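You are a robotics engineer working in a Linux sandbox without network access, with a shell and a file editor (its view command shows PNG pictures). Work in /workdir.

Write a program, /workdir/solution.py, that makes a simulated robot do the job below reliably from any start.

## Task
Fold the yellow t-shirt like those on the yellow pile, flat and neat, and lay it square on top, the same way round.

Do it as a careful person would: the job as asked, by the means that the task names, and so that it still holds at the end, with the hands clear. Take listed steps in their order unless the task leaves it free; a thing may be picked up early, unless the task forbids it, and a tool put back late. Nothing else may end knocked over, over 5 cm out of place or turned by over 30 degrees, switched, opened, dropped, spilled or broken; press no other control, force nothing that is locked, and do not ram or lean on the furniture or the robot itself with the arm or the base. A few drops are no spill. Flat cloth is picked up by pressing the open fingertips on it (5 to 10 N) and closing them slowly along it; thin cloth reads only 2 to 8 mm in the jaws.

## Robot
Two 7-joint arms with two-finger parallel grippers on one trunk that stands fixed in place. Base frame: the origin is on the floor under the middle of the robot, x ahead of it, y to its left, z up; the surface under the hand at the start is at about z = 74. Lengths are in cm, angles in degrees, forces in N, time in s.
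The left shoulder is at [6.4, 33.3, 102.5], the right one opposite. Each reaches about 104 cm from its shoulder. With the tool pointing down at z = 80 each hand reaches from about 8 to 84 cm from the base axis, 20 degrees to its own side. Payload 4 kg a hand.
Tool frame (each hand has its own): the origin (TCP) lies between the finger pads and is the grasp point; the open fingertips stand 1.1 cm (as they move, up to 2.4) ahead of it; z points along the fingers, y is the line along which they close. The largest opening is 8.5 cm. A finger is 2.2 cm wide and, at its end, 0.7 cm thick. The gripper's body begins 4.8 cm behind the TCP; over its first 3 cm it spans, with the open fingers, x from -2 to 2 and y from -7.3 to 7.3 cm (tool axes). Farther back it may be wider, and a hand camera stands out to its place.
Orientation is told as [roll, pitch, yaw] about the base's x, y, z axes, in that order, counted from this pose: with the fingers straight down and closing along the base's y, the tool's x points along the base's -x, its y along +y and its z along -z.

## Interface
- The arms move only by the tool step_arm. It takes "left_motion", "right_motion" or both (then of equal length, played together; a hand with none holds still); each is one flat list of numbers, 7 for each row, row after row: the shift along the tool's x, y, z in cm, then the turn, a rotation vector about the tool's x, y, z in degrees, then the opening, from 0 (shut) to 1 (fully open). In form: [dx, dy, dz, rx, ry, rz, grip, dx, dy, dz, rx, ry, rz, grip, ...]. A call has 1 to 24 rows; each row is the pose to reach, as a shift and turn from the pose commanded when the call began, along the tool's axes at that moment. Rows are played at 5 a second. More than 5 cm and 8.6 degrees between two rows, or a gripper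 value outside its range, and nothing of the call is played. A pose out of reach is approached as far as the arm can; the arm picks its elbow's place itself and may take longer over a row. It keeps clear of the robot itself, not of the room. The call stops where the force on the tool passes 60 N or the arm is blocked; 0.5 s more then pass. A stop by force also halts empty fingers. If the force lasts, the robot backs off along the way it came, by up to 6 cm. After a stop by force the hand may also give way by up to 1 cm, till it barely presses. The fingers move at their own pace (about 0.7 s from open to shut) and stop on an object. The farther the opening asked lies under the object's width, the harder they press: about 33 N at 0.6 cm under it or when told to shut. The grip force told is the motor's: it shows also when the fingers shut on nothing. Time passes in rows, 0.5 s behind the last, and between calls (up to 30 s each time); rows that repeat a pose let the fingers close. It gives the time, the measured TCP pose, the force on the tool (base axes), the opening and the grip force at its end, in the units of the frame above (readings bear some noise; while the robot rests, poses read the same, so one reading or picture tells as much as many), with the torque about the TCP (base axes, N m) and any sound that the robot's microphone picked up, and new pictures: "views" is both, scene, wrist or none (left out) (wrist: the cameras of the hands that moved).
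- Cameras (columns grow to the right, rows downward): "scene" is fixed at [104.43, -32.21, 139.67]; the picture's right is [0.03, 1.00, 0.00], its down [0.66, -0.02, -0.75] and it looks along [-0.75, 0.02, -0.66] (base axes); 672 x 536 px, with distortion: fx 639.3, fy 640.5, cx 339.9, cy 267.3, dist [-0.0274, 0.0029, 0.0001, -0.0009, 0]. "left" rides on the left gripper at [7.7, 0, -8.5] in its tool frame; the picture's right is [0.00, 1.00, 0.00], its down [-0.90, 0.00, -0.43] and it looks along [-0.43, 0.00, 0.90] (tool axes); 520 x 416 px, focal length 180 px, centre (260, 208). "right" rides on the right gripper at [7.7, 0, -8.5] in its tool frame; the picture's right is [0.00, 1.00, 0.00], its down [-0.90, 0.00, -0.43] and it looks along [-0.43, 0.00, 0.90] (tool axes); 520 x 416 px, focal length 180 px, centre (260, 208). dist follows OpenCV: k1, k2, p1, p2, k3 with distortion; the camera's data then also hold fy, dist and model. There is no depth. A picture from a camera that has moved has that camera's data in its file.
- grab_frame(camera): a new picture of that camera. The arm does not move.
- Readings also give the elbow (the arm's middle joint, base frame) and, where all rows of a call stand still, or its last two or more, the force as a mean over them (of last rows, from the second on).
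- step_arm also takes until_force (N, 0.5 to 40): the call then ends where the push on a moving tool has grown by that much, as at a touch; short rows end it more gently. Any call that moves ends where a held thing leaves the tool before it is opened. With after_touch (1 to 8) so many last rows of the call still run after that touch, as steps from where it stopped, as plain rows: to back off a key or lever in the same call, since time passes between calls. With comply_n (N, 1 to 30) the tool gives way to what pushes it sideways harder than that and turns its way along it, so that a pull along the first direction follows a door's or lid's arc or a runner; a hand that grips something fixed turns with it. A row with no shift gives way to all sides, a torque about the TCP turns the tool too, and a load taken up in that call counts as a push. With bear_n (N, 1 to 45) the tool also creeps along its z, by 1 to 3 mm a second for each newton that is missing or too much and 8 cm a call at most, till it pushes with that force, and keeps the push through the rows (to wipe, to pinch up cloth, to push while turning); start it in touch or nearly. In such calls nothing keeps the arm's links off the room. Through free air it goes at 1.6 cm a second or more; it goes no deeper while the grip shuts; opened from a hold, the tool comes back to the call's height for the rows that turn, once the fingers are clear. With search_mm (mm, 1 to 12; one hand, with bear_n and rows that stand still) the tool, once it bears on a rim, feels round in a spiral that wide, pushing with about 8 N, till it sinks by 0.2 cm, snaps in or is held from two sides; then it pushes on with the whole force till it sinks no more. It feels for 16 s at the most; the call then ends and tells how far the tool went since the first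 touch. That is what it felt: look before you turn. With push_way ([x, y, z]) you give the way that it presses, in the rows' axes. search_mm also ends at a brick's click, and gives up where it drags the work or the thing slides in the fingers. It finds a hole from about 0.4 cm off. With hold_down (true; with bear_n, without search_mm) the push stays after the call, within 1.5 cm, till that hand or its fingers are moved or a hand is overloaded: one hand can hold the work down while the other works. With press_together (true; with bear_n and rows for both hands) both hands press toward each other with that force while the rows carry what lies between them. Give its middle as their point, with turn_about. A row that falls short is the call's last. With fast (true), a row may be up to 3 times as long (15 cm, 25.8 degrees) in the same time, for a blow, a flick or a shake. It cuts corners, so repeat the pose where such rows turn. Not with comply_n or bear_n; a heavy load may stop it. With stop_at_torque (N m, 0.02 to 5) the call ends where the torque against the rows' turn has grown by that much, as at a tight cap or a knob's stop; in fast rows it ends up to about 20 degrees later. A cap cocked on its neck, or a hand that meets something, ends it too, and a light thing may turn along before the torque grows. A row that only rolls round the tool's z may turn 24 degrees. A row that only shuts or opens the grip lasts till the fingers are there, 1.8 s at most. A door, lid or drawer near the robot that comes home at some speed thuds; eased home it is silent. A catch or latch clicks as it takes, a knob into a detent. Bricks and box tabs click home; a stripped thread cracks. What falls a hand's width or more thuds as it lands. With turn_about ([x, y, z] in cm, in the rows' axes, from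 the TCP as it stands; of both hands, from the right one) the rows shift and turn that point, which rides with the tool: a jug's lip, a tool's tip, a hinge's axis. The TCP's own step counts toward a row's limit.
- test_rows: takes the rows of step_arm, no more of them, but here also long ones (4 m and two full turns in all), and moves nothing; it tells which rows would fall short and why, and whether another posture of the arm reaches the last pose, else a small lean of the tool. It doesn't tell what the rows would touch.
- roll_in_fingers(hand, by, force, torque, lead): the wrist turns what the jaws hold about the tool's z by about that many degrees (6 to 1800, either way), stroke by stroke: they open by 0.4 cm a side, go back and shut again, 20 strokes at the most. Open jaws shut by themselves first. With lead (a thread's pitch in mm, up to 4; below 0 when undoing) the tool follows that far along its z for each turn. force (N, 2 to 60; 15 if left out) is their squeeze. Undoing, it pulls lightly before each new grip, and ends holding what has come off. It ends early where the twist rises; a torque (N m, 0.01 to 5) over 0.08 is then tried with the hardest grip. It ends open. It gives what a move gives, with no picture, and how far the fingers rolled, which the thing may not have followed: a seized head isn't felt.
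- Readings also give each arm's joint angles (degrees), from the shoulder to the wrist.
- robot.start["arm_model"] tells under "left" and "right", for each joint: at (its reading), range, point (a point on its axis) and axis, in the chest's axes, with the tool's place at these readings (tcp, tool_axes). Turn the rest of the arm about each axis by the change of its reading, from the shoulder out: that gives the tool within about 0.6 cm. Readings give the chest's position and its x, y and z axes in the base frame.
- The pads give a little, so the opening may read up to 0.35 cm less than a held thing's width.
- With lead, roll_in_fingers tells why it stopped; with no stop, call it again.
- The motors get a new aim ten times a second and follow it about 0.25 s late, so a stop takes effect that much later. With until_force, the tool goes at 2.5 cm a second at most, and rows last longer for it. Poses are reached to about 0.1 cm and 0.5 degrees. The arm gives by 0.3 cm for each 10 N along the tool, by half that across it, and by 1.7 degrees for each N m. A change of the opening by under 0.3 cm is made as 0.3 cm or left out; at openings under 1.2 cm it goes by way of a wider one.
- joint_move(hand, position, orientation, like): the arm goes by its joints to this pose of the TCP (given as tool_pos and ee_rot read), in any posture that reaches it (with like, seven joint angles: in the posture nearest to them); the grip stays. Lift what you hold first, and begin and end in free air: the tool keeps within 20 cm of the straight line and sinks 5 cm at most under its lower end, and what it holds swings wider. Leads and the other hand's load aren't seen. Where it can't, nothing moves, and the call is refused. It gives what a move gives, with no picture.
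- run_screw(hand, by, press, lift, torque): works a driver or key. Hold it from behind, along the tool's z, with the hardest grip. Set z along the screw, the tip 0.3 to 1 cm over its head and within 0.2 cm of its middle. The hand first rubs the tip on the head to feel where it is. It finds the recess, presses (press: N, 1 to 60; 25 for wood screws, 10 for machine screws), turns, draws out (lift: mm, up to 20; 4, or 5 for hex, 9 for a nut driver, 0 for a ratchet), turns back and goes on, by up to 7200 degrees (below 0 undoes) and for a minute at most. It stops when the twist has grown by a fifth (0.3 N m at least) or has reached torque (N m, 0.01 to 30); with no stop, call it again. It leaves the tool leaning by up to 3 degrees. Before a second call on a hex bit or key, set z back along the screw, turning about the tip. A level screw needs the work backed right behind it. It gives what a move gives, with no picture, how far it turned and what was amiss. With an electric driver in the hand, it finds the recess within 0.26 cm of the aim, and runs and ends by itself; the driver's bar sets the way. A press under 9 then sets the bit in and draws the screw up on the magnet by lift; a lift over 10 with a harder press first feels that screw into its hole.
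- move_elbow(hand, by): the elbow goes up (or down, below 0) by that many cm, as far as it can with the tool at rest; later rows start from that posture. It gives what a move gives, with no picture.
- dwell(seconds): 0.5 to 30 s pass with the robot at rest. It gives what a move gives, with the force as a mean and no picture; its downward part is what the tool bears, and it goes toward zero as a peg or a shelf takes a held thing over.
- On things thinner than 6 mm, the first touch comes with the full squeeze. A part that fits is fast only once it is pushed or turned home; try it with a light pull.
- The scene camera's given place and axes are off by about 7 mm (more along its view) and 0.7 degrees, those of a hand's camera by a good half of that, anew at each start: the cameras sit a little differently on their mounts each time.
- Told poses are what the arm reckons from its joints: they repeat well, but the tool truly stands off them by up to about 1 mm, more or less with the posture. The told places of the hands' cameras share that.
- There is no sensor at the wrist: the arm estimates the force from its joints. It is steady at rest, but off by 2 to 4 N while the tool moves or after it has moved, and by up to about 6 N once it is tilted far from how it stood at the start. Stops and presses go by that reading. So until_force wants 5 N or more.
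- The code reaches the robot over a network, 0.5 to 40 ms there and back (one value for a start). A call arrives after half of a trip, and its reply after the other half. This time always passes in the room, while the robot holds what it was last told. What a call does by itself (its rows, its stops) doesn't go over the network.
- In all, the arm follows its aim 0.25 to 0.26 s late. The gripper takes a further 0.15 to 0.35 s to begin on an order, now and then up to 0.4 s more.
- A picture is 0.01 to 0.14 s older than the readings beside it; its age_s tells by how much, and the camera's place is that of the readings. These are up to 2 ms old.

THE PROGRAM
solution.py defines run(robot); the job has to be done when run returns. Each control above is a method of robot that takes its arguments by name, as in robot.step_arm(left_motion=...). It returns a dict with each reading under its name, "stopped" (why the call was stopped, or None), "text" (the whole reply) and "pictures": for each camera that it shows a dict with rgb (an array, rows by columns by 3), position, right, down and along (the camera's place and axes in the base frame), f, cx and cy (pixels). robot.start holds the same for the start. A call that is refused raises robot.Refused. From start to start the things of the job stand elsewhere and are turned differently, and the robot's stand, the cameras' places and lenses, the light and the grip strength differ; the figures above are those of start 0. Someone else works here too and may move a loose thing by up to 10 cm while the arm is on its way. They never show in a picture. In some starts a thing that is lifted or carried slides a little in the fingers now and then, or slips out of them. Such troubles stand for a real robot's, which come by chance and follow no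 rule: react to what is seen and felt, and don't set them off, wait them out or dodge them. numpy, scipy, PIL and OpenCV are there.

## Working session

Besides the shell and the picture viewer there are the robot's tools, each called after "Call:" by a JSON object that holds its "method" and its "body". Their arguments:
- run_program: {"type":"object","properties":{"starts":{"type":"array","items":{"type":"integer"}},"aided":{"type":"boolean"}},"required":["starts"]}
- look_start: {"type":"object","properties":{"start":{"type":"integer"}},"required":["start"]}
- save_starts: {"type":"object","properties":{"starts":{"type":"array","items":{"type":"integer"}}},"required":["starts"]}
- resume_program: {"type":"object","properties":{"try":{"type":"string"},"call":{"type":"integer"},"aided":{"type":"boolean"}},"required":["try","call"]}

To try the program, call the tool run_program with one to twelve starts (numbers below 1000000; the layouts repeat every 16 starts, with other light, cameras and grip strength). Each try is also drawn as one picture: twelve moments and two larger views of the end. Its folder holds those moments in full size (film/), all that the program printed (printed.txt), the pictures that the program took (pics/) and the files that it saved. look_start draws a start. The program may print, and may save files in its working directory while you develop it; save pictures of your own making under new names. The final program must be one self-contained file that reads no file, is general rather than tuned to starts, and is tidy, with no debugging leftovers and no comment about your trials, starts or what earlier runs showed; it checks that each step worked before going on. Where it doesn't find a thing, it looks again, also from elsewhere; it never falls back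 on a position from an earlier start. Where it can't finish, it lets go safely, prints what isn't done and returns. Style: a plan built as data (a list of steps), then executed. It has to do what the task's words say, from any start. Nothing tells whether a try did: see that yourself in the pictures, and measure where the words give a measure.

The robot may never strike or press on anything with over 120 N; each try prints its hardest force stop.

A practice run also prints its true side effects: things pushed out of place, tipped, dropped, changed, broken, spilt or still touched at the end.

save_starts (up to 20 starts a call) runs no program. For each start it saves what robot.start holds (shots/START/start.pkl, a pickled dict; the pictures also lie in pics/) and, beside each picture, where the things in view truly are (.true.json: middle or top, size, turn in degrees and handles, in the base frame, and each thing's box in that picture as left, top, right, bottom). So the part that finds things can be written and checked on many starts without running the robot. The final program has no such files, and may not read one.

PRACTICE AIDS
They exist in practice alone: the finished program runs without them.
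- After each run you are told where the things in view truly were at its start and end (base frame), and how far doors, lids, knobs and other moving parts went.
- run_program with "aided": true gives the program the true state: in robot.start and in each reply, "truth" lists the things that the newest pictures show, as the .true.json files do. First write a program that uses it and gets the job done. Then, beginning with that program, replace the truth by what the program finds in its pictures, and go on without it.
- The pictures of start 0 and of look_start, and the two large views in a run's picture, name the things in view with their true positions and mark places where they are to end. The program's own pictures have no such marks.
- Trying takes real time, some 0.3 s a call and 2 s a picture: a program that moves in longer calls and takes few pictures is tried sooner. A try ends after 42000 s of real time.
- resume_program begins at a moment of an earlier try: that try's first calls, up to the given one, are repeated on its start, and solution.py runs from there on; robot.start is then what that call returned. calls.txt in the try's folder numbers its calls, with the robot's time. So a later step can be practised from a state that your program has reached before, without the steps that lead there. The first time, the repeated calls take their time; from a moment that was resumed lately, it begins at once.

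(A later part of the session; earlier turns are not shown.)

```bash
cd /workdir && cat dev/c_see.py
```

```text
# ---------------------------------------------------------------- pictures

def project(shot, points):
    """Pixels of points in a picture; far outside it for those that cannot be in it."""
    d = np.asarray(points, float) - shot["position"]
    depth = d @ shot["along"]
    depth = np.where(depth > 1, depth, np.nan)
    x, y = d @ shot["right"] / depth, d @ shot["down"] / depth
    if "dist" in shot:
        k1, k2, p1, p2, k3 = shot["dist"]
        r = x * x + y * y
        k = np.where(r < 1, 1 + k1 * r + k2 * r ** 2 + k3 * r ** 3, np.nan)
        x, y = x * k + 2 * p1 * x * y + p2 * (r + 2 * x * x), y * k + p1 * (r + 2 * y * y) + 2 * p2 * x * y
    pixels = np.stack([shot["f"] * x + shot["cx"], shot.get("fy", shot["f"]) * y + shot["cy"]], -1)
    return np.nan_to_num(pixels, nan=-99.0).clip(-9999, 9999).astype(np.float32)


def sample(shot, points, image):
    pixels = project(shot, points)
    return cv2.remap(image, pixels[..., 0], pixels[..., 1], cv2.INTER_LINEAR)


def sample_mask(shot, points, mask):
    return sample(shot, points, mask.astype(np.uint8) * 255) > 127


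def channels(shot):
    return cv2.GaussianBlur(shot["rgb"].astype(np.float32), (0, 0), 0.7).transpose(2, 0, 1)


def is_table(shot):
    r, g, b = channels(shot)
    tint = (g - r) / (g + 1)
    green = (g > 1.01 * b) & (b > 0.88 * r)
    sure = green & (tint > 0.08) & (g > 60)
    if not sure.any():
        return sure
    return green & (tint > 0.45 * np.median(tint[sure])) & (g > 0.55 * np.median(g[sure]))


def is_dyed(shot):
    """Pixels of the shirts' strong yellow or of the print's brown."""
    r, g, b = channels(shot)
    return opened((r > 0.97 * g) & (r - b > 0.45 * r) & (r > 30), 1)


def is_print(shot):
    r, g, b = channels(shot)
    dyed, redness = is_dyed(shot), (r - g) / (np.abs(r - b) + 1)
    return opened(dyed & (redness > np.percentile(redness[dyed], 30) + 0.13), 1) if dyed.any() else dyed


def is_cloth(shot):
    """Dyed pixels with their blurred rim and the pale spot inside the print."""
    r, g, b = channels(shot)
    dyed = is_dyed(shot)
    return dyed | grown(dyed, 1) & (r - b > 0.3 * r) | grown(is_print(shot), 12) & (r > g) & (r - b > 0.1 * r) & (r > 110)


def disc(radius):
    return cv2.getStructuringElement(cv2.MORPH_ELLIPSE, (2 * radius + 1, 2 * radius + 1))


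def opened(mask, radius):
    return cv2.morphologyEx(mask.astype(np.uint8), cv2.MORPH_OPEN, disc(radius)) > 0


def grown(mask, radius):
    return cv2.dilate(mask.astype(np.uint8), disc(radius)) > 0


def outline(mask):
    """Cells (row, column) round the largest patch of a mask."""
    return max(cv2.findContours(mask.astype(np.uint8), cv2.RETR_EXTERNAL, cv2.CHAIN_APPROX_NONE)[0],
               key=cv2.contourArea)[:, 0, ::-1]


def filled(cells, shape):
    return cv2.fillPoly(np.zeros(shape, np.uint8), [np.ascontiguousarray(cells[:, ::-1], np.int32)], 1) > 0


def largest(mask):
    """The largest patch, with its holes filled."""
    return filled(outline(mask), mask.shape) if mask.any() else mask


def hull(mask):
    return filled(cv2.convexHull(np.argwhere(mask).astype(np.int32))[:, 0], mask.shape)


class Grid:
    """Square cells on the table's plane, from the corner `low` to the corner `high`."""

    def __init__(self, low, high, cell):
        self.low, self.cell = np.array(low, float), cell
        self.xy = np.stack(np.meshgrid(*(np.arange(a, b, cell) for a, b in zip(low, high)), indexing="ij"), -1)

    def read(self, values, xy):
        cells = np.moveaxis((xy - self.low) / self.cell, -1, 0)
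        return map_coordinates(values, cells.reshape(2, -1), float, 1, "nearest").reshape(cells.shape[1:])

    def depth(self, mask):
        """Distance to the mask's edge: positive inside it, negative outside."""
        inside, outside = (cv2.distanceTransform(m.astype(np.uint8), cv2.DIST_L2, 5) for m in (mask, ~mask))
        return (inside - outside + 0.5 - mask) * self.cell


ROOM = Grid((0, -150), (160, 110), 0.5)


def table_seen(shots):
    return opened(np.any([sample_mask(s, above(ROOM.xy, 0), is_table(s)) for s in shots], 0), 2)


def front_edge(top):
    """The table's near edge: the direction into the table, and its distance from the base."""
    rim = ROOM.xy[tuple(outline(top).T)]
    best = (0,)
    for into in way(np.arange(-80, 80, 0.5)):
        far = rim @ into
        near = np.percentile(far, 3) + 0.5
        best = max(best, ((np.abs(far - near) < 0.8).sum(), into, near), key=lambda b: b[0])
    return best[1:]



# ---------------------------------------------------------------- garments seen from above

BODY, LENGTH, NECK = 15.7, 44.8, 5.3            # the shirt: half its width, its length, half its collar
SHIRT = np.array([(BODY, 0), (BODY, 15), (BODY, 29), (21, 27), (24, 35), (14.2, 41.9), (NECK, LENGTH)])
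CREASE = 0.045                                  # shading that marks a wrinkle


def both_sides(*strokes):
    """Points along strokes (start, end, count) and along their mirror images, as x and y."""
    half = np.concatenate([np.linspace(*stroke) for stroke in strokes])
    return np.concatenate([half, half * (-1, 1)]).T


def flat_shape():
    """The outline of the spread shirt, without its sleeves."""
    return both_sides(((1, 0), (13, 0), 5), ((BODY, 3), (BODY, 24), 8), ((11.5, 42.7), (NECK, LENGTH - 0.4), 4),
                      ((3, LENGTH - 1.5), (1, LENGTH - 1.8), 2))


def folded_shape(width, length):
    """The outline of the shirt with its sides folded in."""
    return both_sides(((1, 0), (width / 2 - 2, 0), 4), ((width / 2, 2), (width / 2, length - 4), 8),
                      ((7.5, length - 1.7), (NECK - 0.5, length - 0.2), 3), ((3, length - 0.9), (1, length - 1.1), 2))


class View:
    """The cloth round a place as a picture shows it, mapped onto the level at which it lies."""

    def __init__(self, shot, centre, height, allowed, radius=45):
        self.grid = Grid(centre - radius, centre + radius, 0.25)
        level = above(self.grid.xy, height)
        self.mask = largest(opened(sample_mask(shot, level, is_cloth(shot) & allowed), 1))
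        if self.mask.sum() * self.grid.cell ** 2 < 15:
            raise Setback("no cloth is in view")
        self.print = sample_mask(shot, level, is_print(shot)) & self.mask
        self.light = np.log(sample(shot, level, channels(shot)[1]) + 5)
        self.depth = cv2.GaussianBlur(self.grid.depth(self.mask), (0, 0), 1.2)
        self.points, self.rim = self.grid.xy[self.mask], self.grid.xy[tuple(outline(self.mask).T)]
        self.centre = self.points.mean(0)

    def area(self, mask):
        return mask.sum() * self.grid.cell ** 2

    def fit(self, shape, frame, size=()):
        """The frame and size with which a shape lies on the cloth's edge, and how far the cloth passes its points."""
        def misfit(values):
            return self.grid.read(self.depth, Frame(values[:2], way(values[2])).at(*shape(*values[3:])))

        found = least_squares(misfit, [*frame.origin, angle(frame.up), *size], loss="soft_l1", f_scale=0.5, max_nfev=40)
        return Frame(found.x[:2], way(found.x[2])), found.x[3:], found.fun

    def best_fit(self, shape, frames, size=()):
        return min((self.fit(shape, frame, size) for frame in frames), key=lambda fit: np.abs(fit[2]).mean())

    def wrinkles(self, frame, width, low, high):
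        """The share of a patch of plain cloth that is shaded by wrinkles."""
        x, y = frame.own(self.grid.xy)
        plain = ((self.depth > 1.2) & ~grown(largest(self.print), 5)).astype(np.float32)
        fine, broad = (cv2.GaussianBlur(self.light * plain, (0, 0), s) / (cv2.GaussianBlur(plain, (0, 0), s) + 1e-6)
                       for s in (2, 8))
        patch = (plain > 0) & (np.abs(x) < width / 2) & (y > low) & (y < high)
        return (np.abs(fine - broad) > CREASE)[patch].mean() if patch.any() else 1.0

    def grip(self, scores):
        """The point of the rim that scores best, and the direction from there into the cloth."""
        point = self.rim[np.argmax(scores)]
        return point, unit(self.points[apart(self.points, point) < 4].mean(0) - point)

    def sharpness(self):
        """For each point of the rim, how little cloth lies round it."""
        share = cv2.filter2D(self.mask.astype(np.float32), -1, disc(12) / disc(12).sum())
        return 1 - self.grid.read(share, self.rim)

    def side(self, frame, sign, ys):
        """How far the cloth reaches to one side of the frame's middle line at these heights y."""
        x, y = frame.own(self.rim)
        return np.array([(sign * x[np.abs(y - at) < 0.5]).max(initial=0) for at in ys])
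```

```bash
cd /workdir && cat dev/e3.py
```

```text
SHIRT = np.array([(15.7, 0), (15.7, 29), (22, 27.4), (26, 35.6), (14.2, 41.9), (5.3, 44.8)])
FOLD, LENGTH = 9.3, 44.8

def pile_box(p, m=2):
    c = np.array(p['centre'][:2]); x = way(p['yaw']); y = left_of(x)
    return np.array([above(c + i * (9.5 + m) * x + j * (11.5 + m) * y, z) for i in (-1, 1) for j in (-1, 1) for z in (0, 7)])

class Job(Arms):
    def note(s, r):
        ps = [t for t in r.get('truth', []) if t['name'].startswith('folded') and t['centre'][2] > 78]
        if ps: s.pile = ps[0]
        return super().note(r)

    def cloth_pixels(s, shot):
        r, g, b = channels(shot); m = (is_cloth(shot) | ((r > g) & (r - b > 0.1 * r) & (r > 150) & grown(is_cloth(shot), 6))).astype(np.uint8)
        uv = project(shot, pile_box(s.pile, 1))
        if (uv > -99).all(): cv2.fillConvexPoly(m, cv2.convexHull(uv.astype(np.int32)), 0)
        return m > 0

    def cloth(s, shot, grid, height=0.4):
        return largest(opened(sample_mask(shot, above(grid.xy, height), s.cloth_pixels(shot)) & (ROOM.read(s.inside, grid.xy) > -0.5), 1))

    def survey(s):
        shots = [{k: np.array(v) if isinstance(v, list) else v for k, v in p.items()} for p in (s.robot.start['pictures'][h] for h in HANDS)]
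        into, near = front_edge(largest(table_seen(shots))); right = -left_of(into)
        foot = lambda h: SHOULDER[h][:2] + into * (near - SHOULDER[h][:2] @ into)
        s.into = into
        goals = {'right': view_pose('right', foot('right') - right * 22 + into * 30, 54), 'left': view_pose('left', foot('left') - right * 18 + into * 26, 46)}
        s.go({h: s.half_turn(h, goals[h]) for h in HANDS}, goals, fast=True); s.show('survey')
        shots += [s.picture('left'), s.picture('right')]
        green = table_seen(shots); top = hull(largest(green))
        s.inside = np.minimum(ROOM.depth(top), ROOM.xy @ into - near - 1.2)
        heap = s.cloth(shots[-1], ROOM)
        s.room = ROOM.depth(~opened((s.inside > 1.5) & ~green & ~grown(heap, 4), 3))
        cv2.imwrite('map.png', np.dstack([np.clip(s.room * 20, 0, 255), np.clip(s.inside * 20, 0, 255), heap * 255]).astype(np.uint8))
        return shots[-1], ROOM.xy[heap].mean(0)

    def trouble(s, xy, spare=2.5):
        return (over(2.5 - ROOM.read(s.room, xy)) ** 2 + over(spare - ROOM.read(s.inside, xy)) ** 2) / 8

    def cramped(s, xy):
        return over(7 - ROOM.read(s.room, xy)) ** 2 / 4

    def place(s, span, side, drop, back, shape, later, keep=1.0):
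        """shape: (s, t, spare) points; later: pairs of (s, t) points or (None, point)"""
        spots = ROOM.xy[::5, ::5][(s.inside[::5, ::5] > 2) & (s.room[::5, ::5] > 4)]
        spots = spots[effort('left', spots) < 50]
        a0, b0 = (s.tip(h)[:2] for h in HANDS); now = angle(b0 - a0)
        turn = np.arange(-135, 136, 7.5)
        A = np.repeat(spots, len(turn), 0); turn = np.tile(turn, len(spots)); E = way(now + turn); N = side * left_of(E)
        at = lambda p: A + p[0] * E + p[1] * N
        cost = keep * (turn / 60) ** 2 + np.linalg.norm(at((span / 2, drop / 2)) - (a0 + b0) / 2, axis=1) / 60
        for h, x in zip(HANDS, (0, span)):
            cost += effort(h, at((x, 0))) / 2 + effort(h, at((x, back)), drop + 2) + s.cramped(at((x, -2)))
        ok = cost < max(50, cost.min() + 20); A, E, N, cost = A[ok], E[ok], N[ok], cost[ok]
        for p in shape:
            cost += np.maximum(s.trouble(at(p), p[2]), s.trouble(at((p[0], p[1] * back / drop)), p[2] - 2))
        ok = np.argsort(cost)[:1500]; A, E, N, cost = A[ok], E[ok], N[ok], cost[ok]
        cost += crowding(at((0, 0)), at((span, 0))) + crowding(at((0, back)), at((span, back)), drop + 2)
        for p, q, free in later:
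            P, Q = at(p), at(q); cost += s.cramped(P) + s.cramped(Q); c = effort('left', P) + effort('right', Q) + crowding(P, Q)
            cost += np.minimum(c, effort('left', Q) + effort('right', P) + crowding(Q, P)) if free else c
        i = np.argmin(cost); log(f'   place cost {cost[i]:.1f} turn {wrap(angle(E[i]) - now):.0f} A {r1(A[i])} e {angle(E[i]):.0f}')
        return A[i], E[i], N[i], cost[i]

    def pinch(s, spots, axes, w=3.5, rest=0.35, shifts={}, clear=1.2, press=8):
        low = {h: above(spots[h], rest + 1.1 * axes[h][2, 0]) for h in spots}
        s.travel({h: (low[h] + UP * (clear + 1 + 2 * abs(axes[h][2, 0])) - 6 * axes[h][:, 2], axes[h], w) for h in spots})
        s.go({h: (low[h] + UP * clear,) for h in spots})
        F0 = {h: s.push(h) for h in spots}
        st = s.go({**{h: (low[h] - UP * 0.7,) for h in spots}, 'step': 0.5}, until_force=6)
        dz = {h: s.tip(h)[2] - low[h][2] for h in spots}; F1 = {h: s.push(h) for h in spots}
        more = {h: np.clip((press - (F1[h] - F0[h])) / 18, 0.15, 0.5) + 0.2 * axes[h][2, 0] for h in spots}
        deep = {h: s.tip(h) - UP * more[h] for h in spots}
        s.go({h: (deep[h],) for h in spots}, {**{h: (deep[h] + np.r_[shifts.get(h, np.zeros(2)), 0], None, 1.5) for h in spots}, 'rows': 2 if shifts else 1}, {h: (None, None, 0) for h in spots})
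        for h in spots: log(f'   pinch {h} at {r1(spots[h])} head {wrap(heading_of(axes[h])):.0f} lean {np.degrees(np.arcsin(axes[h][2,0])):.0f} stop {bool(st)} dz {dz[h]:.2f} F {F0[h]} {F1[h]} {s.push(h)} more {more[h]:.2f} width {s.width(h)}')
        return [h for h in spots if s.width(h) < 0.08]

    def pinch_sure(s, spots, axes, inward, **kw):
        for k in range(3):
            missed = s.pinch(spots, axes, **kw)
            if not missed: return
            s.go({h: (s.tip(h) + UP * 2, None, 3.5) for h in missed})
            spots = {h: spots[h] + 0.8 * inward[h] for h in missed}; kw['press'] = 11
        raise RuntimeError('no hold')

    def pinch_one(s, h, xy, inward, **kw):
        s.pinch_sure({h: xy}, stances({h: above(xy, 0)}, {h: [bearing(h, xy)]}, s.body(HANDS[h == 'left'])), {h: inward}, **kw)

    def pinch_line(s, p, q, w, rest):
        cost = lambda a, b: effort('left', a) + effort('right', b) + crowding(a, b)
        swapped = cost(q, p) < cost(p, q)
        ends = dict(zip(HANDS, (q, p) if swapped else (p, q))); e = unit(ends['right'] - ends['left']); inward = {'left': e, 'right': -e}
        axes = stances({h: above(ends[h] + 2 * inward[h], 0) for h in HANDS}, {h: [angle(e), angle(-e)] for h in HANDS})
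        along = {h: abs(axes[h][:2, 1] @ e) for h in HANDS}
        spots = {h: ends[h] + inward[h] * (1.5 + (w / 2 - 0.6) * along[h]) for h in HANDS}
        s.pinch_sure(spots, axes, inward, w=w, rest=rest, shifts={h: inward[h] * along[h] * w / 2 for h in HANDS})
        return swapped, np.linalg.norm(s.tip('left')[:2] - ends['left'])

    def lay(s, A, E, N, span, ramp, rest):
        now = {h: s.tip(h) for h in HANDS}; turn = wrap(angle(E) - angle(now['right'][:2] - now['left'][:2]))
        end = {'left': A, 'right': A + span * E}
        axes = stances({h: above(end[h], rest) for h in HANDS}, {h: [heading_of(s.axes(h)) + turn] for h in HANDS})
        back, rise = ramp[0]
        m0 = now['left'][:2]; m1 = A + N * back; span0 = np.linalg.norm((now['left'] - now['right'])[:2])
        legs = []; n = 2 + int(abs(turn) > 40); h0 = min(now[h][2] for h in HANDS) - TABLE_Z
        R0 = {h: s.axes(h) for h in HANDS}
        for k in range(1, n + 1):
            f = k / n; g = f ** 1.4; e = way(angle(E) - turn * (1 - g)); m = m0 + (m1 - m0) * g; sp = span0 + (span - span0) * f
            legs.append({h: (above(m + sg * e * sp, h0 + (rise - h0) * f), Slerp([0, 1], Rotation.from_matrix([R0[h], axes[h]]))(g).as_matrix()) for h, sg in zip(HANDS, (0, 1))})
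        legs.append({'left': (), 'rows': 3})
        legs += [{**{h: (above(end[h] + N * x, z), axes[h]) for h in HANDS}, 'step': 3.5} for x, z in ramp[1:]]
        lift = {h: rest + 0.3 + 1.1 * axes[h][2, 0] for h in HANDS}
        legs.append({**{h: (above(end[h] + N * 3, lift[h] + 1.5), axes[h]) for h in HANDS}, 'step': 4})
        legs.append({**{h: (above(end[h], lift[h]), axes[h]) for h in HANDS}, 'rows': 2})
        st = s.go(*legs); s.show('laid')
        if st: raise RuntimeError('stopped')

    def let_go(s, hands, out, look, height, w=3.0):
        tips = {h: s.tip(h) for h in hands}; out = np.r_[out, 0]
        sweep = {h: tips[h] + out * (0.5 + 2.5 * abs(s.axes(h)[:, 1] @ out)) for h in hands}
        s.go({h: (None, None, w) for h in hands}, {**{h: (sweep[h] + UP * 0.2,) for h in hands}, 'rows': 2}, {h: (sweep[h] + UP * 4 - 3 * s.axes(h)[:, 2],) for h in hands})
        goal = {'right': view_pose('right', look, height)}
        if 'left' in hands:
            b = bearing('left', tips['left']); goal['left'] = (above(tips['left'][:2] - way(b) * 16 + way(b + 90) * 14, 22), tool(b, 20), FULL_OPEN)
        s.travel(goal, [{h: (s.tip(h) + UP * 7,) for h in hands}]); s.show('look')
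        shot = s.picture('right'); s.tell()
        if 'left' in hands: s.picture('left')
        return shot

def edge(grid, mask, x, sign, half=1.0):
    """where the cloth ends along the grid's second axis, at first coordinate x"""
    rows = np.abs(grid.own[:, 0, 0] - x) <= half; ys = grid.own[0, :, 1]
    return sign * np.median([(sign * ys[m]).max() for m in mask[rows] if m.any()])

def key_of(robot):
    return KEY[tuple(np.round(robot.start['right_tool_pos'][:2], 0))]

def run(robot):
    J = Job(robot); k = key_of(robot)
    w = [3.0, 4.0][k % 2]; rise2, back2 = [(12, 11), (15, 13), (18, 15)][k % 3]; grip = k // 2 % 3
    log('start', k, 'w', w, 'second', rise2, back2, 'grip', grip)
    try: steps(J, w, rise2, back2, grip)
    except Exception as e:
        import traceback; log(traceback.format_exc()); print('failed', repr(e)[:100])

def steps(J, w, rise2, back2, grip):
    shot, centre = J.survey()
    # 1 tip
    b = bearing('left', centre)
    J.go({'right': view_pose('right', centre, 32)}, fast=True); shot = J.picture('right')
    G = Grid(centre, way(0), (-30, 30, -30, 30), 0.25); M = J.cloth(shot, G); C = outline(M)
    D = disc(12).astype(np.float32); share = cv2.filter2D(M.astype(np.float32), -1, D / D.sum())[tuple(C.T)]
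    tip = G.xy[tuple(C[np.argmin(share)])]; P = G.xy[M]; inw = unit(P[np.linalg.norm(P - tip, axis=1) < 4].mean(0) - tip)
    log('   tip', r1(tip), share.min(), 'neck', J.truth['neck'])
    J.pinch_one('right', tip + 1.8 * inw, inw, clear=2.5); J.show('tip')
    # tail
    spots = ROOM.xy[::5, ::5][(J.inside[::5, ::5] > 5) & (J.room[::5, ::5] > 6)]; spots = spots[effort('left', spots) < 3]
    ang = np.arange(0, 360, 7.5); A = np.repeat(spots, len(ang), 0); E = way(np.tile(ang, len(spots)))
    cost = effort('left', A) + effort('right', A - 5 * E, 52) + effort('right', A + 47 * E, 10) + crowding(A, A + 47 * E)
    for x in (-5, 10, 20, 30): cost += J.trouble(A + x * E + 7 * left_of(E)) + J.trouble(A + x * E - 7 * left_of(E))
    cost += J.trouble(A + 44 * E, 4) + J.cramped(A + 46 * E) + J.cramped(A) + (wrap(angle(E) - angle(SHOULDER['right'][:2] + 50 * J.into - SHOULDER['left'][:2]) + 15) / 60) ** 2 + np.linalg.norm(A - tip, axis=1) / 60
    i = np.argmin(cost); A, E = A[i], E[i]; log('   tail plan', r1(A), angle(E), cost[i])
    up = above(A - 5 * E, 52); end = above(A + 46 * E, 10); bl = bearing('left', A)
    park = (above(A - way(bl) * 34 + way(bl + 90) * 14, 28), tool(bl, 30))
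    J.go({'right': (J.tip('right') + UP * 14,)}, {'right': (up, tool(bearing('right', up))), 'left': park}, {'right': (), 'rows': 2},
         {'right': ((up + end) / 2,)}, {'right': (end, tool(bearing('right', end))), 'left': view_pose('left', A, 30)}); J.show('tail laid')
    shot = J.picture('left'); J.tell(); J.picture('right')
    G = Grid(A, E, (-25, 20, -20, 20), 0.25); P = G.xy[J.cloth(shot, G)]
    tail = P[np.argmax(np.linalg.norm(P - end[:2], axis=1))]; inw = unit(P[np.linalg.norm(P - tail, axis=1) < 4].mean(0) - tail)
    J.pinch_one('left', tail + 1.8 * inw, inw); J.show('tail')
    # 2 spread by the diagonal
    span = np.linalg.norm(J.tip('left') - J.tip('right')) + 1; log('   span', span)
    shape = [(0, 0, 3), (span, 0, 3), (12, 28, 4), (6, 14, 3), (27, 24, 0), (40, 20, 0), (span / 2, 0, 3)]
    plans = [(J.place(span, side, 28, 34, shape, [((0, 0), (12, 27), False)], keep=0.5), side) for side in (1, -1)]
    (A, E, N, _), side = min(plans, key=lambda p: p[0][3])
    J.lay(A, E, N, span, [(34, 30), (24, 23)], 1.0)
    shot = J.let_go(['right'], -N, A + 20 * E + 14 * N, 42)
    G = Grid(A, E, (-25, 60, -45, 45), 0.25); P = G.xy[J.cloth(shot, G)]; P = P[np.linalg.norm(P - A, axis=1) < 36]
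    corner = P[np.argmax(P @ (0.94 * N - 0.34 * E))]
    K = np.array(J.truth['own_corners'])[:2, :2]; held = np.argmin(np.linalg.norm(K - A, axis=1))
    log('   corner', r1(corner), 'far', np.linalg.norm(corner - A), 'held', held, np.linalg.norm(K[held] - A), 'off truth', np.linalg.norm(corner - K[1 - held]))
    if np.linalg.norm(corner - K[1 - held]) > 5: corner = K[1 - held]
    inw = unit(P[np.linalg.norm(P - corner, axis=1) < 4].mean(0) - corner)
    J.pinch_one('right', corner + 2.0 * inw, inw); J.show('hem')
    # 3 lay by the hem, face up
    span = 28.0; side = 1 if held == 0 else -1; c = span / 2
    shape = [(c + sg * x, y - 1, -3 if x > 20 else 2.5) for x, y in SHIRT for sg in (-1, 1)] + [(c + sg * 15.7, 15, 2.5) for sg in (-1, 1)]
    plans = [(J.place(span, side, 44, 51, shape, [((c + sg * FOLD, 1), (c + sg * FOLD, 41), True)], keep=0.3), sg) for sg in (-1, 1)]
    (A, E, N, _), sg = min(plans, key=lambda p: p[0][3])
    J.lay(A, E, N, span, [(51, 46), (39, 38)], 0.6)
    shot = J.let_go(HANDS, -N, A + c * E + 21 * N, 50)
    # 4 first side
    K = np.array(J.truth['own_corners'])[:2, :2]; neck = np.array(J.truth['neck'][:2]); o = K.mean(0); ey = unit(neck - o); ex = -left_of(ey)
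    G = Grid(o, ex, (-35, 35, -12, 56), 0.25); M = J.cloth(shot, G)
    log('   flat: hem', np.linalg.norm(K[0] - K[1]), 'len', np.linalg.norm(neck - o), 'area', M.sum() / 16, 'face', np.sign((K[1] - K[0]) @ ex))
    def line(x): return [o + x * ex + edge(G, M, x, sn) * ey for sn in (-1, 1)]
    both = lambda a, b: min(effort('left', a) + effort('right', b) + crowding(a, b), effort('left', b) + effort('right', a) + crowding(b, a))
    sg = min((-1, 1), key=lambda g: both(*line(g * FOLD)) + 0.1 * np.linalg.norm(o + g * FOLD * ex - SHOULDER['left'][:2]))
    swapped, inset = J.pinch_line(*line(sg * FOLD), w, 0.35); J.show('first side')
    a, b = (J.tip(h)[:2] for h in HANDS); span = np.linalg.norm(b - a); side = np.sign(left_of(b - a) @ ex) * -sg
    S = lambda y: (43.5 - y if swapped else y) - inset
    shape = [(S(y), x + FOLD - 1, -3 if x > 20 else 2.5) for x, y in SHIRT] + [(S(0), 0, 3), (S(43), 0, 3), (S(15), 24, 2.5)]
    A, E, N, _ = J.place(span, side, 34, 31, shape, [((0, 18), (span, 18), False), ((S(22), 2), (S(22), 16), True)])
    J.lay(A, E, N, span, [(31, 35), (28, 25), (21, 19)], 0.8)
    shot = J.let_go(HANDS, -N, A + span / 2 * E + 14 * N, 44)
    # 5 second side
    G = Grid(A, E, (-15, 55, -45, 45), 0.25); M = J.cloth(shot, G)
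    xs = np.arange(6, span - 5, 2.0); fit = np.polyfit(xs, [edge(G, M, x, -side) for x in xs], 1); log('   fold edge', fit)
    o = A + fit[1] * left_of(E); E = unit(E + fit[0] * left_of(E)); N = side * left_of(E)
    G = Grid(o, -left_of(E), (-45, 45, -15, 55), 0.25); M = J.cloth(shot, G); wide = 2 * FOLD - 0.3
    sw2, _ = J.pinch_line(*[o + wide * N + edge(G, M, -side * wide, sn) * E for sn in (-1, 1)], w, 0.4); J.show('second side')
    a, b = (J.tip(h)[:2] for h in HANDS); span = np.linalg.norm(b - a)
    J.lay(a - 0.5 * N, unit(b - a), -N, span, [(back2, rise2)], 1.2)
    centre = (a + b) / 2 - FOLD * N
    shot = J.let_go(HANDS, N, centre, 40)
    # 6 half
    ey = -E if swapped else E
    G = Grid(centre, -left_of(ey), (-25, 25, -35, 35), 0.25); M = J.cloth(shot, G, 0.8)
    y0, y1 = (np.mean([edge(G, M, x, sn) for x in (-6, 6)]) for sn in (-1, 1)); half = (y0 + y1) / 2 - 0.3
    G = Grid(centre, ey, (-35, 35, -25, 25), 0.25); M = J.cloth(shot, G, 0.8)
    ends = [centre + half * ey + edge(G, M, half, sn) * left_of(ey) for sn in (-1, 1)]
    log('   strip length', y1 - y0, 'widths', r1([edge(G, M, x, 1) - edge(G, M, x, -1) for x in np.linspace(y0 + 3, y1 - 4, 6)]))
    J.pinch_line(*ends, w + 0.5, 0.7); J.show('half')
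    a, b = (J.tip(h)[:2] for h in HANDS); span = np.linalg.norm(b - a); side = np.sign(left_of(b - a) @ ey)
    A, E, N, _ = J.place(span, side, 22, 27, [(x, y, 3) for x in (-3, span + 3) for y in (0, 11, 22)], [], keep=4)
    J.lay(A, E, N, span, [(27, 24), (18, 17.5)], 1.8)
    centre = A + span / 2 * E + 10 * N
    shot = J.let_go(HANDS, -N, centre, 34)
    # 7 onto the pile
    G = Grid(centre, -left_of(N), (-25, 25, -25, 25), 0.25); M = J.cloth(shot, G, 1.2)
    x0, x1 = np.percentile(G.own[M][:, 0], [2, 98]); xm = (x0 + x1) / 2; y0 = edge(G, M, xm, -1, 3); y1 = G.own[M][:, 1].max()
    log('   package', x1 - x0, y1 - y0, 'area', M.sum() / 16)
    wide, inset = [(4.0, 2.6), (6.5, 3.6), (7.0, 2.2)][grip]
    spot = centre - xm * left_of(N) + (y0 + inset) * N
    collar = way(J.pile['yaw'] + 90); goal = np.array(J.pile['centre'][:2]) - collar * (11.45 - inset + 0.5); turn = wrap(angle(collar) - angle(N))
    head = min((angle(N) + 90, angle(N) - 90), key=lambda hd: max(abs(wrap(hd - bearing('right', spot))), abs(wrap(hd + turn - bearing('right', goal)))))
    J.pinch_sure({'right': spot}, stances({'right': above(spot, 0)}, {'right': [head]}, J.body('left')), {'right': N}, w=wide, rest=1.3, clear=1.8, press=10); J.show('package')
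    head = heading_of(J.axes('right')); top = 6.2; up = above(goal + collar * 23, top + 24)
    J.go({'right': (above(spot + N * 8, 22),)}, {'right': (above((spot + 8 * N + up[:2]) / 2, top + 26), tool(head + turn / 2))}, {'right': (up, tool(head + turn))}, {'right': (), 'rows': 2})
    J.picture('left'); J.picture('scene'); J.picture('right')
    J.go({'right': (above(goal + collar * 2, top + 3), tool(head + turn)), 'step': 3.5}, {'right': (above(goal, top + 2), tool(head + turn)), 'rows': 2}); J.show('on pile')
    J.let_go(['right'], -collar, np.array(J.pile['centre'][:2]), 36, w=4.0); log('   pile', J.pile)
```

```bash
cd /workdir && cat dev/mock.py dev/world.py dev/mockrun.py dev/mall.sh dev/load.py dev/lay16.py dev/key.py; ls shots | head -30
```

```text
"""Kinematic stand-in for the robot: checks row limits, reach and joint ranges."""
import numpy as np, pickle, copy
from scipy.spatial.transform import Rotation as Rot
R0=np.diag([-1.,1,-1])
class Refused(Exception): pass
class Kin:
    def __init__(s,m,chest):
        s.q0=np.radians(m['at']); s.P=np.array(m['point'])+chest; s.A=np.array(m['axis'],float); s.A/=np.linalg.norm(s.A,axis=1)[:,None]
        s.t=np.array(m['tcp'])+chest; s.R=Rot.from_matrix(np.array(m['tool_axes']).T).as_matrix(); s.lim=np.radians(m['range'])
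    def fk(s,q):
        R=np.eye(3); t=np.zeros(3); P=[];A=[]
        Q=Rot.from_rotvec(s.A*(q-s.q0)[:,None]).as_matrix()
        for i in range(7):
            P.append(R@s.P[i]+t); A.append(R@s.A[i])
            t=t+R@(s.P[i]-Q[i]@s.P[i]); R=R@Q[i]
        return R@s.t+t,R@s.R,np.array(P),np.array(A)
    def ik(s,q,p,R,it=30):
        q=q.copy()
        for k in range(it):
            t,Q,P,A=s.fk(q)
            e=np.r_[(p-t)/30,Rot.from_matrix(R@Q.T).as_rotvec()]
            J=np.vstack([np.cross(A,t-P).T/30,A.T])
            Ji=J.T@np.linalg.inv(J@J.T+2e-3*np.eye(6))
            dq=Ji@e
            if k<2: dq+=(np.eye(7)-Ji@J)@(-0.05*q*np.array([0,0,1,0,1,0,0.3]))
            dq*=min(1,0.3/np.abs(dq).max())
            q=np.clip(q+dq,s.lim[:,0],s.lim[:,1])
            if k>2 and np.abs(e).max()<5e-4: break
        t,Q,P,A=s.fk(q)
        return q,np.linalg.norm(p-t),np.degrees(Rot.from_matrix(R@Q.T).magnitude())
class Mock:
    Refused=Refused
    def __init__(s,start,world=None):
        import json
        s.start=pickle.load(open(f'/workdir/shots/{start}/start.pkl','rb'))
        seen={}
        for c in ['scene','left','right']:
            for t in json.load(open(f'/workdir/shots/{start}/pics/000_{c}.true.json'))['things']:
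                t.pop('box',None); seen[json.dumps(t)]=t
        s.start['truth']=list(seen.values())
        s.K={h:Kin(s.start['arm_model'][h],np.array(s.start['chest position'])) for h in('left','right')}
        s.q={h:s.K[h].q0.copy() for h in s.K}; s.w={h:8.5 for h in s.K}; s.t=0; s.short=0; s.world=world; s.calls=0; s.mingap=99; s.near={}; s.film=[]
    def pose(s,h): return s.K[h].fk(s.q[h])[:2]
    def reply(s,stopped=None):
        s.calls+=1
        r={'stopped':stopped,'text':'','clock':round(s.t,1),'pictures':{},'truth':s.world.truth() if s.world else s.start['truth']}
        for h in s.K:
            p,R,P,A=s.K[h].fk(s.q[h])
            r[h+'_tool_pos']=[float(v) for v in p.round(2)]; r[h+'_ee_rot']=[float(v) for v in Rot.from_matrix(R@R0).as_euler('xyz',degrees=True).round(1)]
            r[h+'_force']=r[h+'_mean force']=[0,0,round(s.push(h),1)]; r[h+'_width']=s.world.width(h,s.w[h]) if s.world else max(s.w[h],0.4); r[h+'_joint angles']=[float(v) for v in np.degrees(s.q[h]).round(1)]; r[h+'_elbow']=list(P[3]); r[h+'_grasp_force']=0
        return r
    def push(s,h):
        p,R=s.pose(h); sn=0.637-(8.5-s.w[h])/2/5.715; t=p+R[:,2]*(1.1+5.715*(np.sqrt(1-sn*sn)-0.771)); z=t[2]-1.1*abs(R[2,0])-(s.w[h]/2+.7)*abs(R[2,1])
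        g=s.world.ground(np.array([[t[0],t[1],99.]]))[0]+.3 if s.world else 74.4
        box=p-8*R[:,2]-6.2*R[:,0]; cam=p-8.5*R[:,2]+9*R[:,0]
        if g>70 and min(box[2],cam[2])<74.7: print('  MOCK: gripper body at the table',h)
        F=max(0,(g-z)*20)
        if F>30: print(f'  MOCK: {h} presses {F:.0f} N call {s.calls+1}')
        return F
    def gap(s):
        pts={}
        for h in s.K:
            p,R,P,A=s.K[h].fk(s.q[h]); c=[P[1],P[3],P[5],p-5*R[:,2]]
            pts[h]=np.vstack([np.linspace(c[i],c[i+1],10) for i in range(3)])
        return np.linalg.norm(pts['left'][:,None]-pts['right'][None],axis=2).min()
    def step_arm(s,left_motion=None,right_motion=None,fast=False,until_force=None,views=None,**kw):
        M={h:np.array(m,float).reshape(-1,7) for h,m in(('left',left_motion),('right',right_motion)) if m is not None}
        n={len(m) for m in M.values()}; assert len(n)==1; n=n.pop(); assert 1<=n<=24
        k=3 if fast else 1; P0={h:s.pose(h) for h in M}
        for h,m in M.items():
            assert np.isfinite(m).all()
            d=np.linalg.norm(np.diff(np.vstack([np.zeros(3),m[:,:3]]),axis=0),axis=1)
            Rs=Rot.from_rotvec(np.vstack([np.zeros(3),m[:,3:6]]),degrees=True); a=np.degrees((Rs[:-1].inv()*Rs[1:]).magnitude())
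            if d.max()>5*k or a.max()>8.6*k or m[:,6].min()<0 or m[:,6].max()>1: raise Refused(f'row too far {d.max():.1f} {a.max():.1f}')
        stopped=None
        for i in range(n):
            qs={h:s.q[h].copy() for h in M}
            for h,m in M.items():
                p=P0[h][0]+P0[h][1]@m[i,:3]; R=P0[h][1]@Rot.from_rotvec(m[i,3:6],degrees=True).as_matrix()
                s.q[h],ep,er=s.K[h].ik(s.q[h],p,R); s.w[h]=8.5*m[i,6]
                if ep>0.5 or er>2:
                    print(f'  MOCK: {h} row {i+1}/{n} short by {ep:.1f} cm {er:.0f} deg at {p.round()} q={np.degrees(s.q[h]).round()}'); s.short+=1; stopped='short'
                if s.push(h)>(until_force or 1e9)/2: stopped='the force on the tool changed by as much as was asked'
            s.t+=max(0.2,max(np.degrees(np.abs(s.q[h]-qs[h]).max()) for h in M)/50)
            g=s.gap(); s.mingap=min(s.mingap,g)
            if g<13: s.near[s.calls+1]=min(s.near.get(s.calls+1,99),round(g))
            if s.world: s.world.step(s)
            if stopped: break
        s.t+=0.5
        if s.world: s.world.step(s); s.world.step(s); s.film.append(s.world.top())
        return s.reply(stopped)
    def dwell(s,seconds): s.t+=seconds; return s.reply()
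    def test_rows(s,**kw): return s.reply()
    def grab_frame(s,camera):
        r=s.reply()
        if camera=='scene': r['pictures']={'scene':s.start['pictures']['scene']}; return r
        p,R=s.pose(camera)
        cam=dict(position=p+R@[7.7,0,-8.5],right=R[:,1],down=R@[-.902,0,-.431],along=R@[-.431,0,.902],f=180.5,cx=260.,cy=208.)
        cam['rgb']=s.world.render(cam) if s.world else np.zeros((416,520,3),np.uint8)
        r['pictures']={camera:cam}; return r
"""Crude single-layer cloth for the mock (no self-collision): checks logic and directions only."""
import numpy as np, cv2, json
from scipy.spatial import Delaunay
HALF=[(0,0),(15.7,0),(15.7,29.5),(22,27.4),(26,35.6),(14.2,41.9),(5.3,44.8),(3,43.3),(0,42.8)]
POLY=np.array(HALF+[(-x,y) for x,y in HALF[-2:0:-1]])
class World:
    def __init__(s,m,T,seed=0,flat=None):
        s.T=T; s.rng=np.random.default_rng(seed); tr=m.start['truth']
        s.piles=[t for t in tr if t['name'].startswith('folded')]; s.pile=max(s.piles,key=lambda t:t['centre'][2])
        sh=[t for t in tr if t['name']=='yellow t-shirt'][0]; c=np.array(sh['centre']); s.uL=T.uv(c)[0]-39
        B=np.vstack([np.linspace(a,b,max(1,round(np.linalg.norm(b-a)/2.4)),endpoint=False) for a,b in zip(POLY,np.roll(POLY,-1,0))])
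        G=np.array([(x+1.2*(j%2),y) for j,y in enumerate(np.arange(0,46,2.1)) for x in np.arange(-27.6,27,2.4)])
        P32=POLY.astype(np.float32); G=G[[cv2.pointPolygonTest(P32,tuple(map(float,g)),True)>1.2 for g in G]]
        s.X=X=np.vstack([B,G]); F=Delaunay(X).simplices
        s.F=F=F[[cv2.pointPolygonTest(P32,tuple(map(float,X[f].mean(0))),True)>0.2 for f in F]]
        E=np.unique(np.sort(np.vstack([F[:,[0,1]],F[:,[1,2]],F[:,[0,2]]]),1),axis=0)
        cols=[]; 
        for e in E[s.rng.permutation(len(E))]:
            for used,l in cols:
                if e[0] not in used and e[1] not in used: used|=set(e); l.append(e); break
            else: cols.append((set(e),[e]))
        s.cols=[(np.array(l)[:,0],np.array(l)[:,1],np.linalg.norm(X[np.array(l)[:,0]]-X[np.array(l)[:,1]],axis=1)) for _,l in cols]
        D=np.linalg.norm(X[:,None]-X[None],axis=2); s.D=D
        s.bi,s.bj=np.where(np.triu((D>3.6)&(D<5.2))); s.bl=D[s.bi,s.bj]
        nk=(np.array(sh['neck'])-c)[:2]; nk/=np.linalg.norm(nk); R=np.array([[nk[1],-nk[0]],nk])
        Y=X-[0,22]; r=np.linalg.norm(Y,axis=1)[:,None]; k=.36+.2*np.exp(-np.linalg.norm(X-[5.3,44.8],axis=1)[:,None]/5)
        s.P=np.c_[c[:2]+(Y*k)@R,76+2*np.sin(X[:,0]*.8)*np.cos(X[:,1]*.7)]
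        s.V=s.P*0; s.held={}; s.layer=np.zeros(len(X)); s.k=0; s.last={}; s.frozen=True
        if flat is not None: s.P=flat(X); s.frozen=False
        s.key=[int(np.argmin(np.linalg.norm(X-p,axis=1))) for p in ((-15.7,0),(15.7,0),(26,35.6),(-26,35.6),(0,42.8))]
    def ground(s,P):
        uv=s.T.uv(P); g=np.where(uv[:,1]>1.2,74.1,1.0); g=np.where(P[:,2]<71,1.0,g)
        c=np.array(s.pile['centre']); a=np.radians(s.pile['yaw']); d=P[:,:2]-c[:2]
        on=(np.abs(d@[np.cos(a),np.sin(a)])<10.5)&(np.abs(d@[-np.sin(a),np.cos(a)])<12.5)&(P[:,2]>78)
        return np.where(on,80.3,g)
    def step(s,m):
        tips={}
        for h in('left','right'):
            p,R=m.pose(h); tips[h]=t=p+R[:,2]*2.0
            if m.w[h]<0.6 and h not in s.held:
                d=np.linalg.norm((s.P-t)*[1,1,.4],axis=1); i=np.where(d<min(2.4,d.min()+.9))[0]
                i=np.where(np.linalg.norm(s.X-[6,43.5],axis=1)<1.8)[0] if s.frozen else i; s.held[h]=(i,(s.P[i]-t)*(0 if s.frozen else .5)); s.frozen&=len(i)==0
            if m.w[h]>1.5: s.held.pop(h,None)
        if s.frozen or (not s.held and np.abs(s.V).max()<2): s.last=tips; return
        n=18; dt=.02; P=s.P
        for k in range(n):
            s.V=s.V*.93; s.V[:,2]-=981*dt*.8; Q=P+s.V*dt; g=s.ground(P); pen=np.maximum(g-Q[:,2],0)
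            d=Q[s.bj]-Q[s.bi]; l=np.linalg.norm(d,axis=1)+1e-9; c=d*(np.minimum(l-s.bl,0)/l*.004)[:,None]
            for a in range(3): Q[:,a]+=np.bincount(s.bi,c[:,a],len(Q))-np.bincount(s.bj,c[:,a],len(Q))
            for it in range(4):
                for h,(i,off) in s.held.items():
                    if len(i):
                        t=s.last.get(h,tips[h])+(tips[h]-s.last.get(h,tips[h]))*(k+1)/n; Q[i]=t+off
                        r=Q-t; l=np.linalg.norm(r,axis=1)+1e-9; L=s.D[i].min(0)+1.2; Q-=r*(np.maximum(l-L,0)/l)[:,None]
                for i,j,L in s.cols:
                    d=Q[j]-Q[i]; l=np.sqrt((d*d).sum(1))+1e-9; c=d*((l-L)/l*.5)[:,None]; Q[i]+=c; Q[j]-=c
            on=Q[:,2]<g; d=(Q-P)[:,:2]; l=np.linalg.norm(d,axis=1)+1e-9
            Q[:,:2]-=d*(on*np.minimum(1,.7*np.maximum(pen,g-Q[:,2])/l))[:,None]; Q[:,2]=np.maximum(Q[:,2],g)
            s.V=(Q-P)/dt; P=Q
        s.P=P; s.k+=1; s.layer[P[:,2]>g+.8]=s.k; s.last=tips
    def truth(s):
        K=s.P[s.key].round(1).tolist()
        return [{'name':'yellow t-shirt','centre':s.P.mean(0).round(1).tolist(),'own_corners':K[:4],'neck':K[4],'top_z':s.P[:,2].max(),'lies_open':0}]+s.piles
    def width(s,h,w): return 0.36 if h in s.held and len(s.held[h][0]) else w
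    def paint(s,im,cam,P,X,F,order):
        d=P-cam['position']; z=d@cam['along']; uv=np.c_[d@cam['right'],d@cam['down']]/np.maximum(z,.1)[:,None]*cam['f']+[cam['cx'],cam['cy']]
        for f in F[order]:
            if z[f].min()<3: continue
            n=np.cross(P[f[1]]-P[f[0]],P[f[2]]-P[f[0]]); e1,e2=X[f[1]]-X[f[0]],X[f[2]]-X[f[0]]
            front=(n@(cam['position']-P[f[0]]))*(e1[0]*e2[1]-e1[1]*e2[0])>0; c=X[f].mean(0); col=(200,160,50)
            if front and (np.hypot(c[0],c[1]-26)<5 or np.hypot(abs(c[0])-3.6,c[1]-30.8)<1.7): col=(130,88,55)
            if front and np.hypot(c[0],c[1]-23.8)<2.1: col=(220,205,175)
            cv2.fillConvexPoly(im,(uv[f]*16).astype(np.int32),col,cv2.LINE_8,4)
    def render(s,cam):
        x,y=np.meshgrid((np.arange(520)-260)/180.5,(np.arange(416)-208)/180.5)
        d=cam['along']+x[...,None]*cam['right']+y[...,None]*cam['down']; t=(74-cam['position'][2])/np.minimum(d[...,2],-1e-3)
        uv=s.T.uv(cam['position']+t[...,None]*d); im=np.zeros((416,520,3),np.uint8)+np.uint8([80,76,70])
        im[(uv[...,1]>1.2)&(uv[...,1]<78)&(uv[...,0]>s.uL-26)&(uv[...,0]<s.uL+104)]=(120,160,135)
        im[(uv[...,1]>9)&(uv[...,1]<42)&(uv[...,0]>s.uL-24)&(uv[...,0]<s.uL)]=(40,70,160)
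        c=np.array(s.pile['centre']); a=np.radians(s.pile['yaw']); ex=np.array([np.cos(a),np.sin(a),0]); ey=np.array([-ex[1],ex[0],0])
        X=s.X.copy(); F=s.F[(np.abs(X[s.F].mean(1)[:,0])<9.9)&(X[s.F].mean(1)[:,1]>21.4)]; X[:,0]=X[:,0].clip(-9.45,9.45); X[:,1]=X[:,1].clip(21.9,None)
        for z in (74.5,76,77.5,79,80.2): s.paint(im,cam,np.array([c[0],c[1],z])+X[:,:1]*ex+(X[:,1:]-33.35)*ey,s.X,F,np.arange(len(F)))
        s.paint(im,cam,s.P+[0,0,.2],s.X,s.F,np.argsort(s.layer[s.F].mean(1)+s.P[s.F,2].mean(1)))
        im[335:]=25; im[240:,:180]=25; im[240:,340:]=25
        return cv2.GaussianBlur(im,(0,0),.6)
    def top(s):
        cam=dict(position=s.T.at(15,25,75),right=s.T.u,down=-s.T.v,along=np.array([0,0,-1.]),f=180.5,cx=260,cy=208)
        return s.render(cam)[130:290,120:400]
import sys,runpy,os,numpy as np,cv2
sys.path.insert(0,'/workdir/dev'); from mock import Mock; from world import World
exec(open('/workdir/dev/ortho.py').read())
for k in map(int,sys.argv[1:]):
    os.makedirs(f'/tmp/mr/{k}',exist_ok=True); os.chdir(f'/tmp/mr/{k}')
    m=Mock(k%16); m.world=World(m,Table(*front_edge(list(m.start['pictures'].values()))),k); m.start['truth']=m.world.truth()
    try: runpy.run_path('/workdir/solution.py')['run'](m)
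    finally:
        print(k,'time',round(m.t),'calls',m.calls,'short',m.short,'gap',round(m.mingap),m.near)
        F=[f for i,f in enumerate(m.film) if i==0 or np.abs(f.astype(int)-m.film[i-1]).mean()>.25]
        while len(F)%5: F.append(F[0]*0)
        cv2.imwrite(f'/tmp/mr/{k}/film.png',np.vstack([np.hstack(F[i:i+5]) for i in range(0,len(F),5)])[...,::-1])
cd /workdir
(OMP_NUM_THREADS=1 python3 dev/mockrun.py 0 1 2 3 4 5 6 7 > /tmp/o1 2>&1 & OMP_NUM_THREADS=1 python3 dev/mockrun.py 8 9 10 11 12 13 14 15 > /tmp/o2 2>&1; wait); cat /tmp/o1 /tmp/o2 | uniq -w 22 | cut -c1-170
for k in $(seq 0 15); do echo $k $(grep -o "place cost [0-9.]*" /tmp/mr/$k/log.txt | cut -c12-) L: $(grep "pinch left" /tmp/mr/$k/log.txt | grep -o "lean [0-9-]*" | cut -c6-) $(grep TIGHT /tmp/mr/$k/log.txt | sed 's/TIGHT /T/'); done
import json,glob,os,sys,pickle
os.makedirs('/tmp/mr',exist_ok=True); _c=os.getcwd(); os.chdir('/tmp/mr')
for _f in ('a_head','b_arm','c_see'): exec(open(f'/workdir/dev/{_f}.py').read())
os.chdir(_c)
def loadcam(f):
    c=json.load(open(f[:-4]+'.json')); c={k:(np.array(v) if isinstance(v,list) else v) for k,v in c.items()}
    c['rgb']=cv2.imread(f)[...,::-1].copy(); return c
def pics(run): return sorted(glob.glob(f'/workdir/runs/{run}/pics/*.png'))
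def starts(k): return [loadcam(f'/workdir/shots/{k}/pics/000_{c}.png') for c in ('scene','left','right')]
def tile(ims,cols,out='/workdir/pics/v.png'):
    h=max(i.shape[0] for i in ims); w=max(i.shape[1] for i in ims)
    ims=[np.pad(i,((0,h-i.shape[0]),(0,w-i.shape[1]),(0,0))) for i in ims]
    while len(ims)%cols: ims.append(ims[0]*0)
    cv2.imwrite(out,np.vstack([np.hstack(ims[i:i+cols]) for i in range(0,len(ims),cols)]))
exec(open('/workdir/dev/load.py').read())
def things(k):
    seen={}
    for c in ('scene','left','right'):
        for t in json.load(open(f'/workdir/shots/{k}/pics/000_{c}.true.json'))['things']:
            t.pop('box',None); seen[json.dumps(t)]=t
    return list(seen.values())
def geo(k):
    S=starts(k); into,near=front_edge(largest(table_seen(S[1:]))); near+=1.2
    T=things(k); P=sorted([t for t in T if t['name'].startswith('folded')],key=lambda t:-t['centre'][2]); H=[t for t in T if t['name']=='yellow t-shirt'][0]
    return into,near,P,H,T
if __name__=='__main__':
  L=SHOULDER['left'][:2]
  for k in range(16):
    into,near,P,H,T=geo(k); r=-left_of(into); uv=lambda p:np.array([(np.array(p[:2])-L)@r,np.array(p[:2])@into-near])
    print(k,'into %.0f'%angle(into),'L to edge %.0f'%(near-L@into),'R u %.0f to edge %.0f'%((SHOULDER['right'][:2]-L)@r,near-SHOULDER['right'][:2]@into),'pile',r1(uv(P[0]['centre'])),'collar rel %.0f'%wrap(P[0]['yaw']+90-angle(into)),'heap',r1(uv(H['centre'])),[ (r1(uv(p['centre'])-uv(P[0]['centre'])),p['yaw']-P[0]['yaw']) for p in P[1:]])
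KEY={(49.0, -57.0): 0, (44.0, -53.0): 1, (42.0, -56.0): 2, (43.0, -57.0): 3, (49.0, -59.0): 4, (32.0, -48.0): 5, (42.0, -46.0): 6, (44.0, -62.0): 7, (45.0, -11.0): 8, (38.0, -57.0): 9, (48.0, -25.0): 10, (48.0, -58.0): 11, (40.0, -52.0): 12, (39.0, -49.0): 13, (44.0, -50.0): 14, (46.0, -43.0): 15}
0
1
10
11
12
13
14
15
2
3
4
5
6
7
8
9
```

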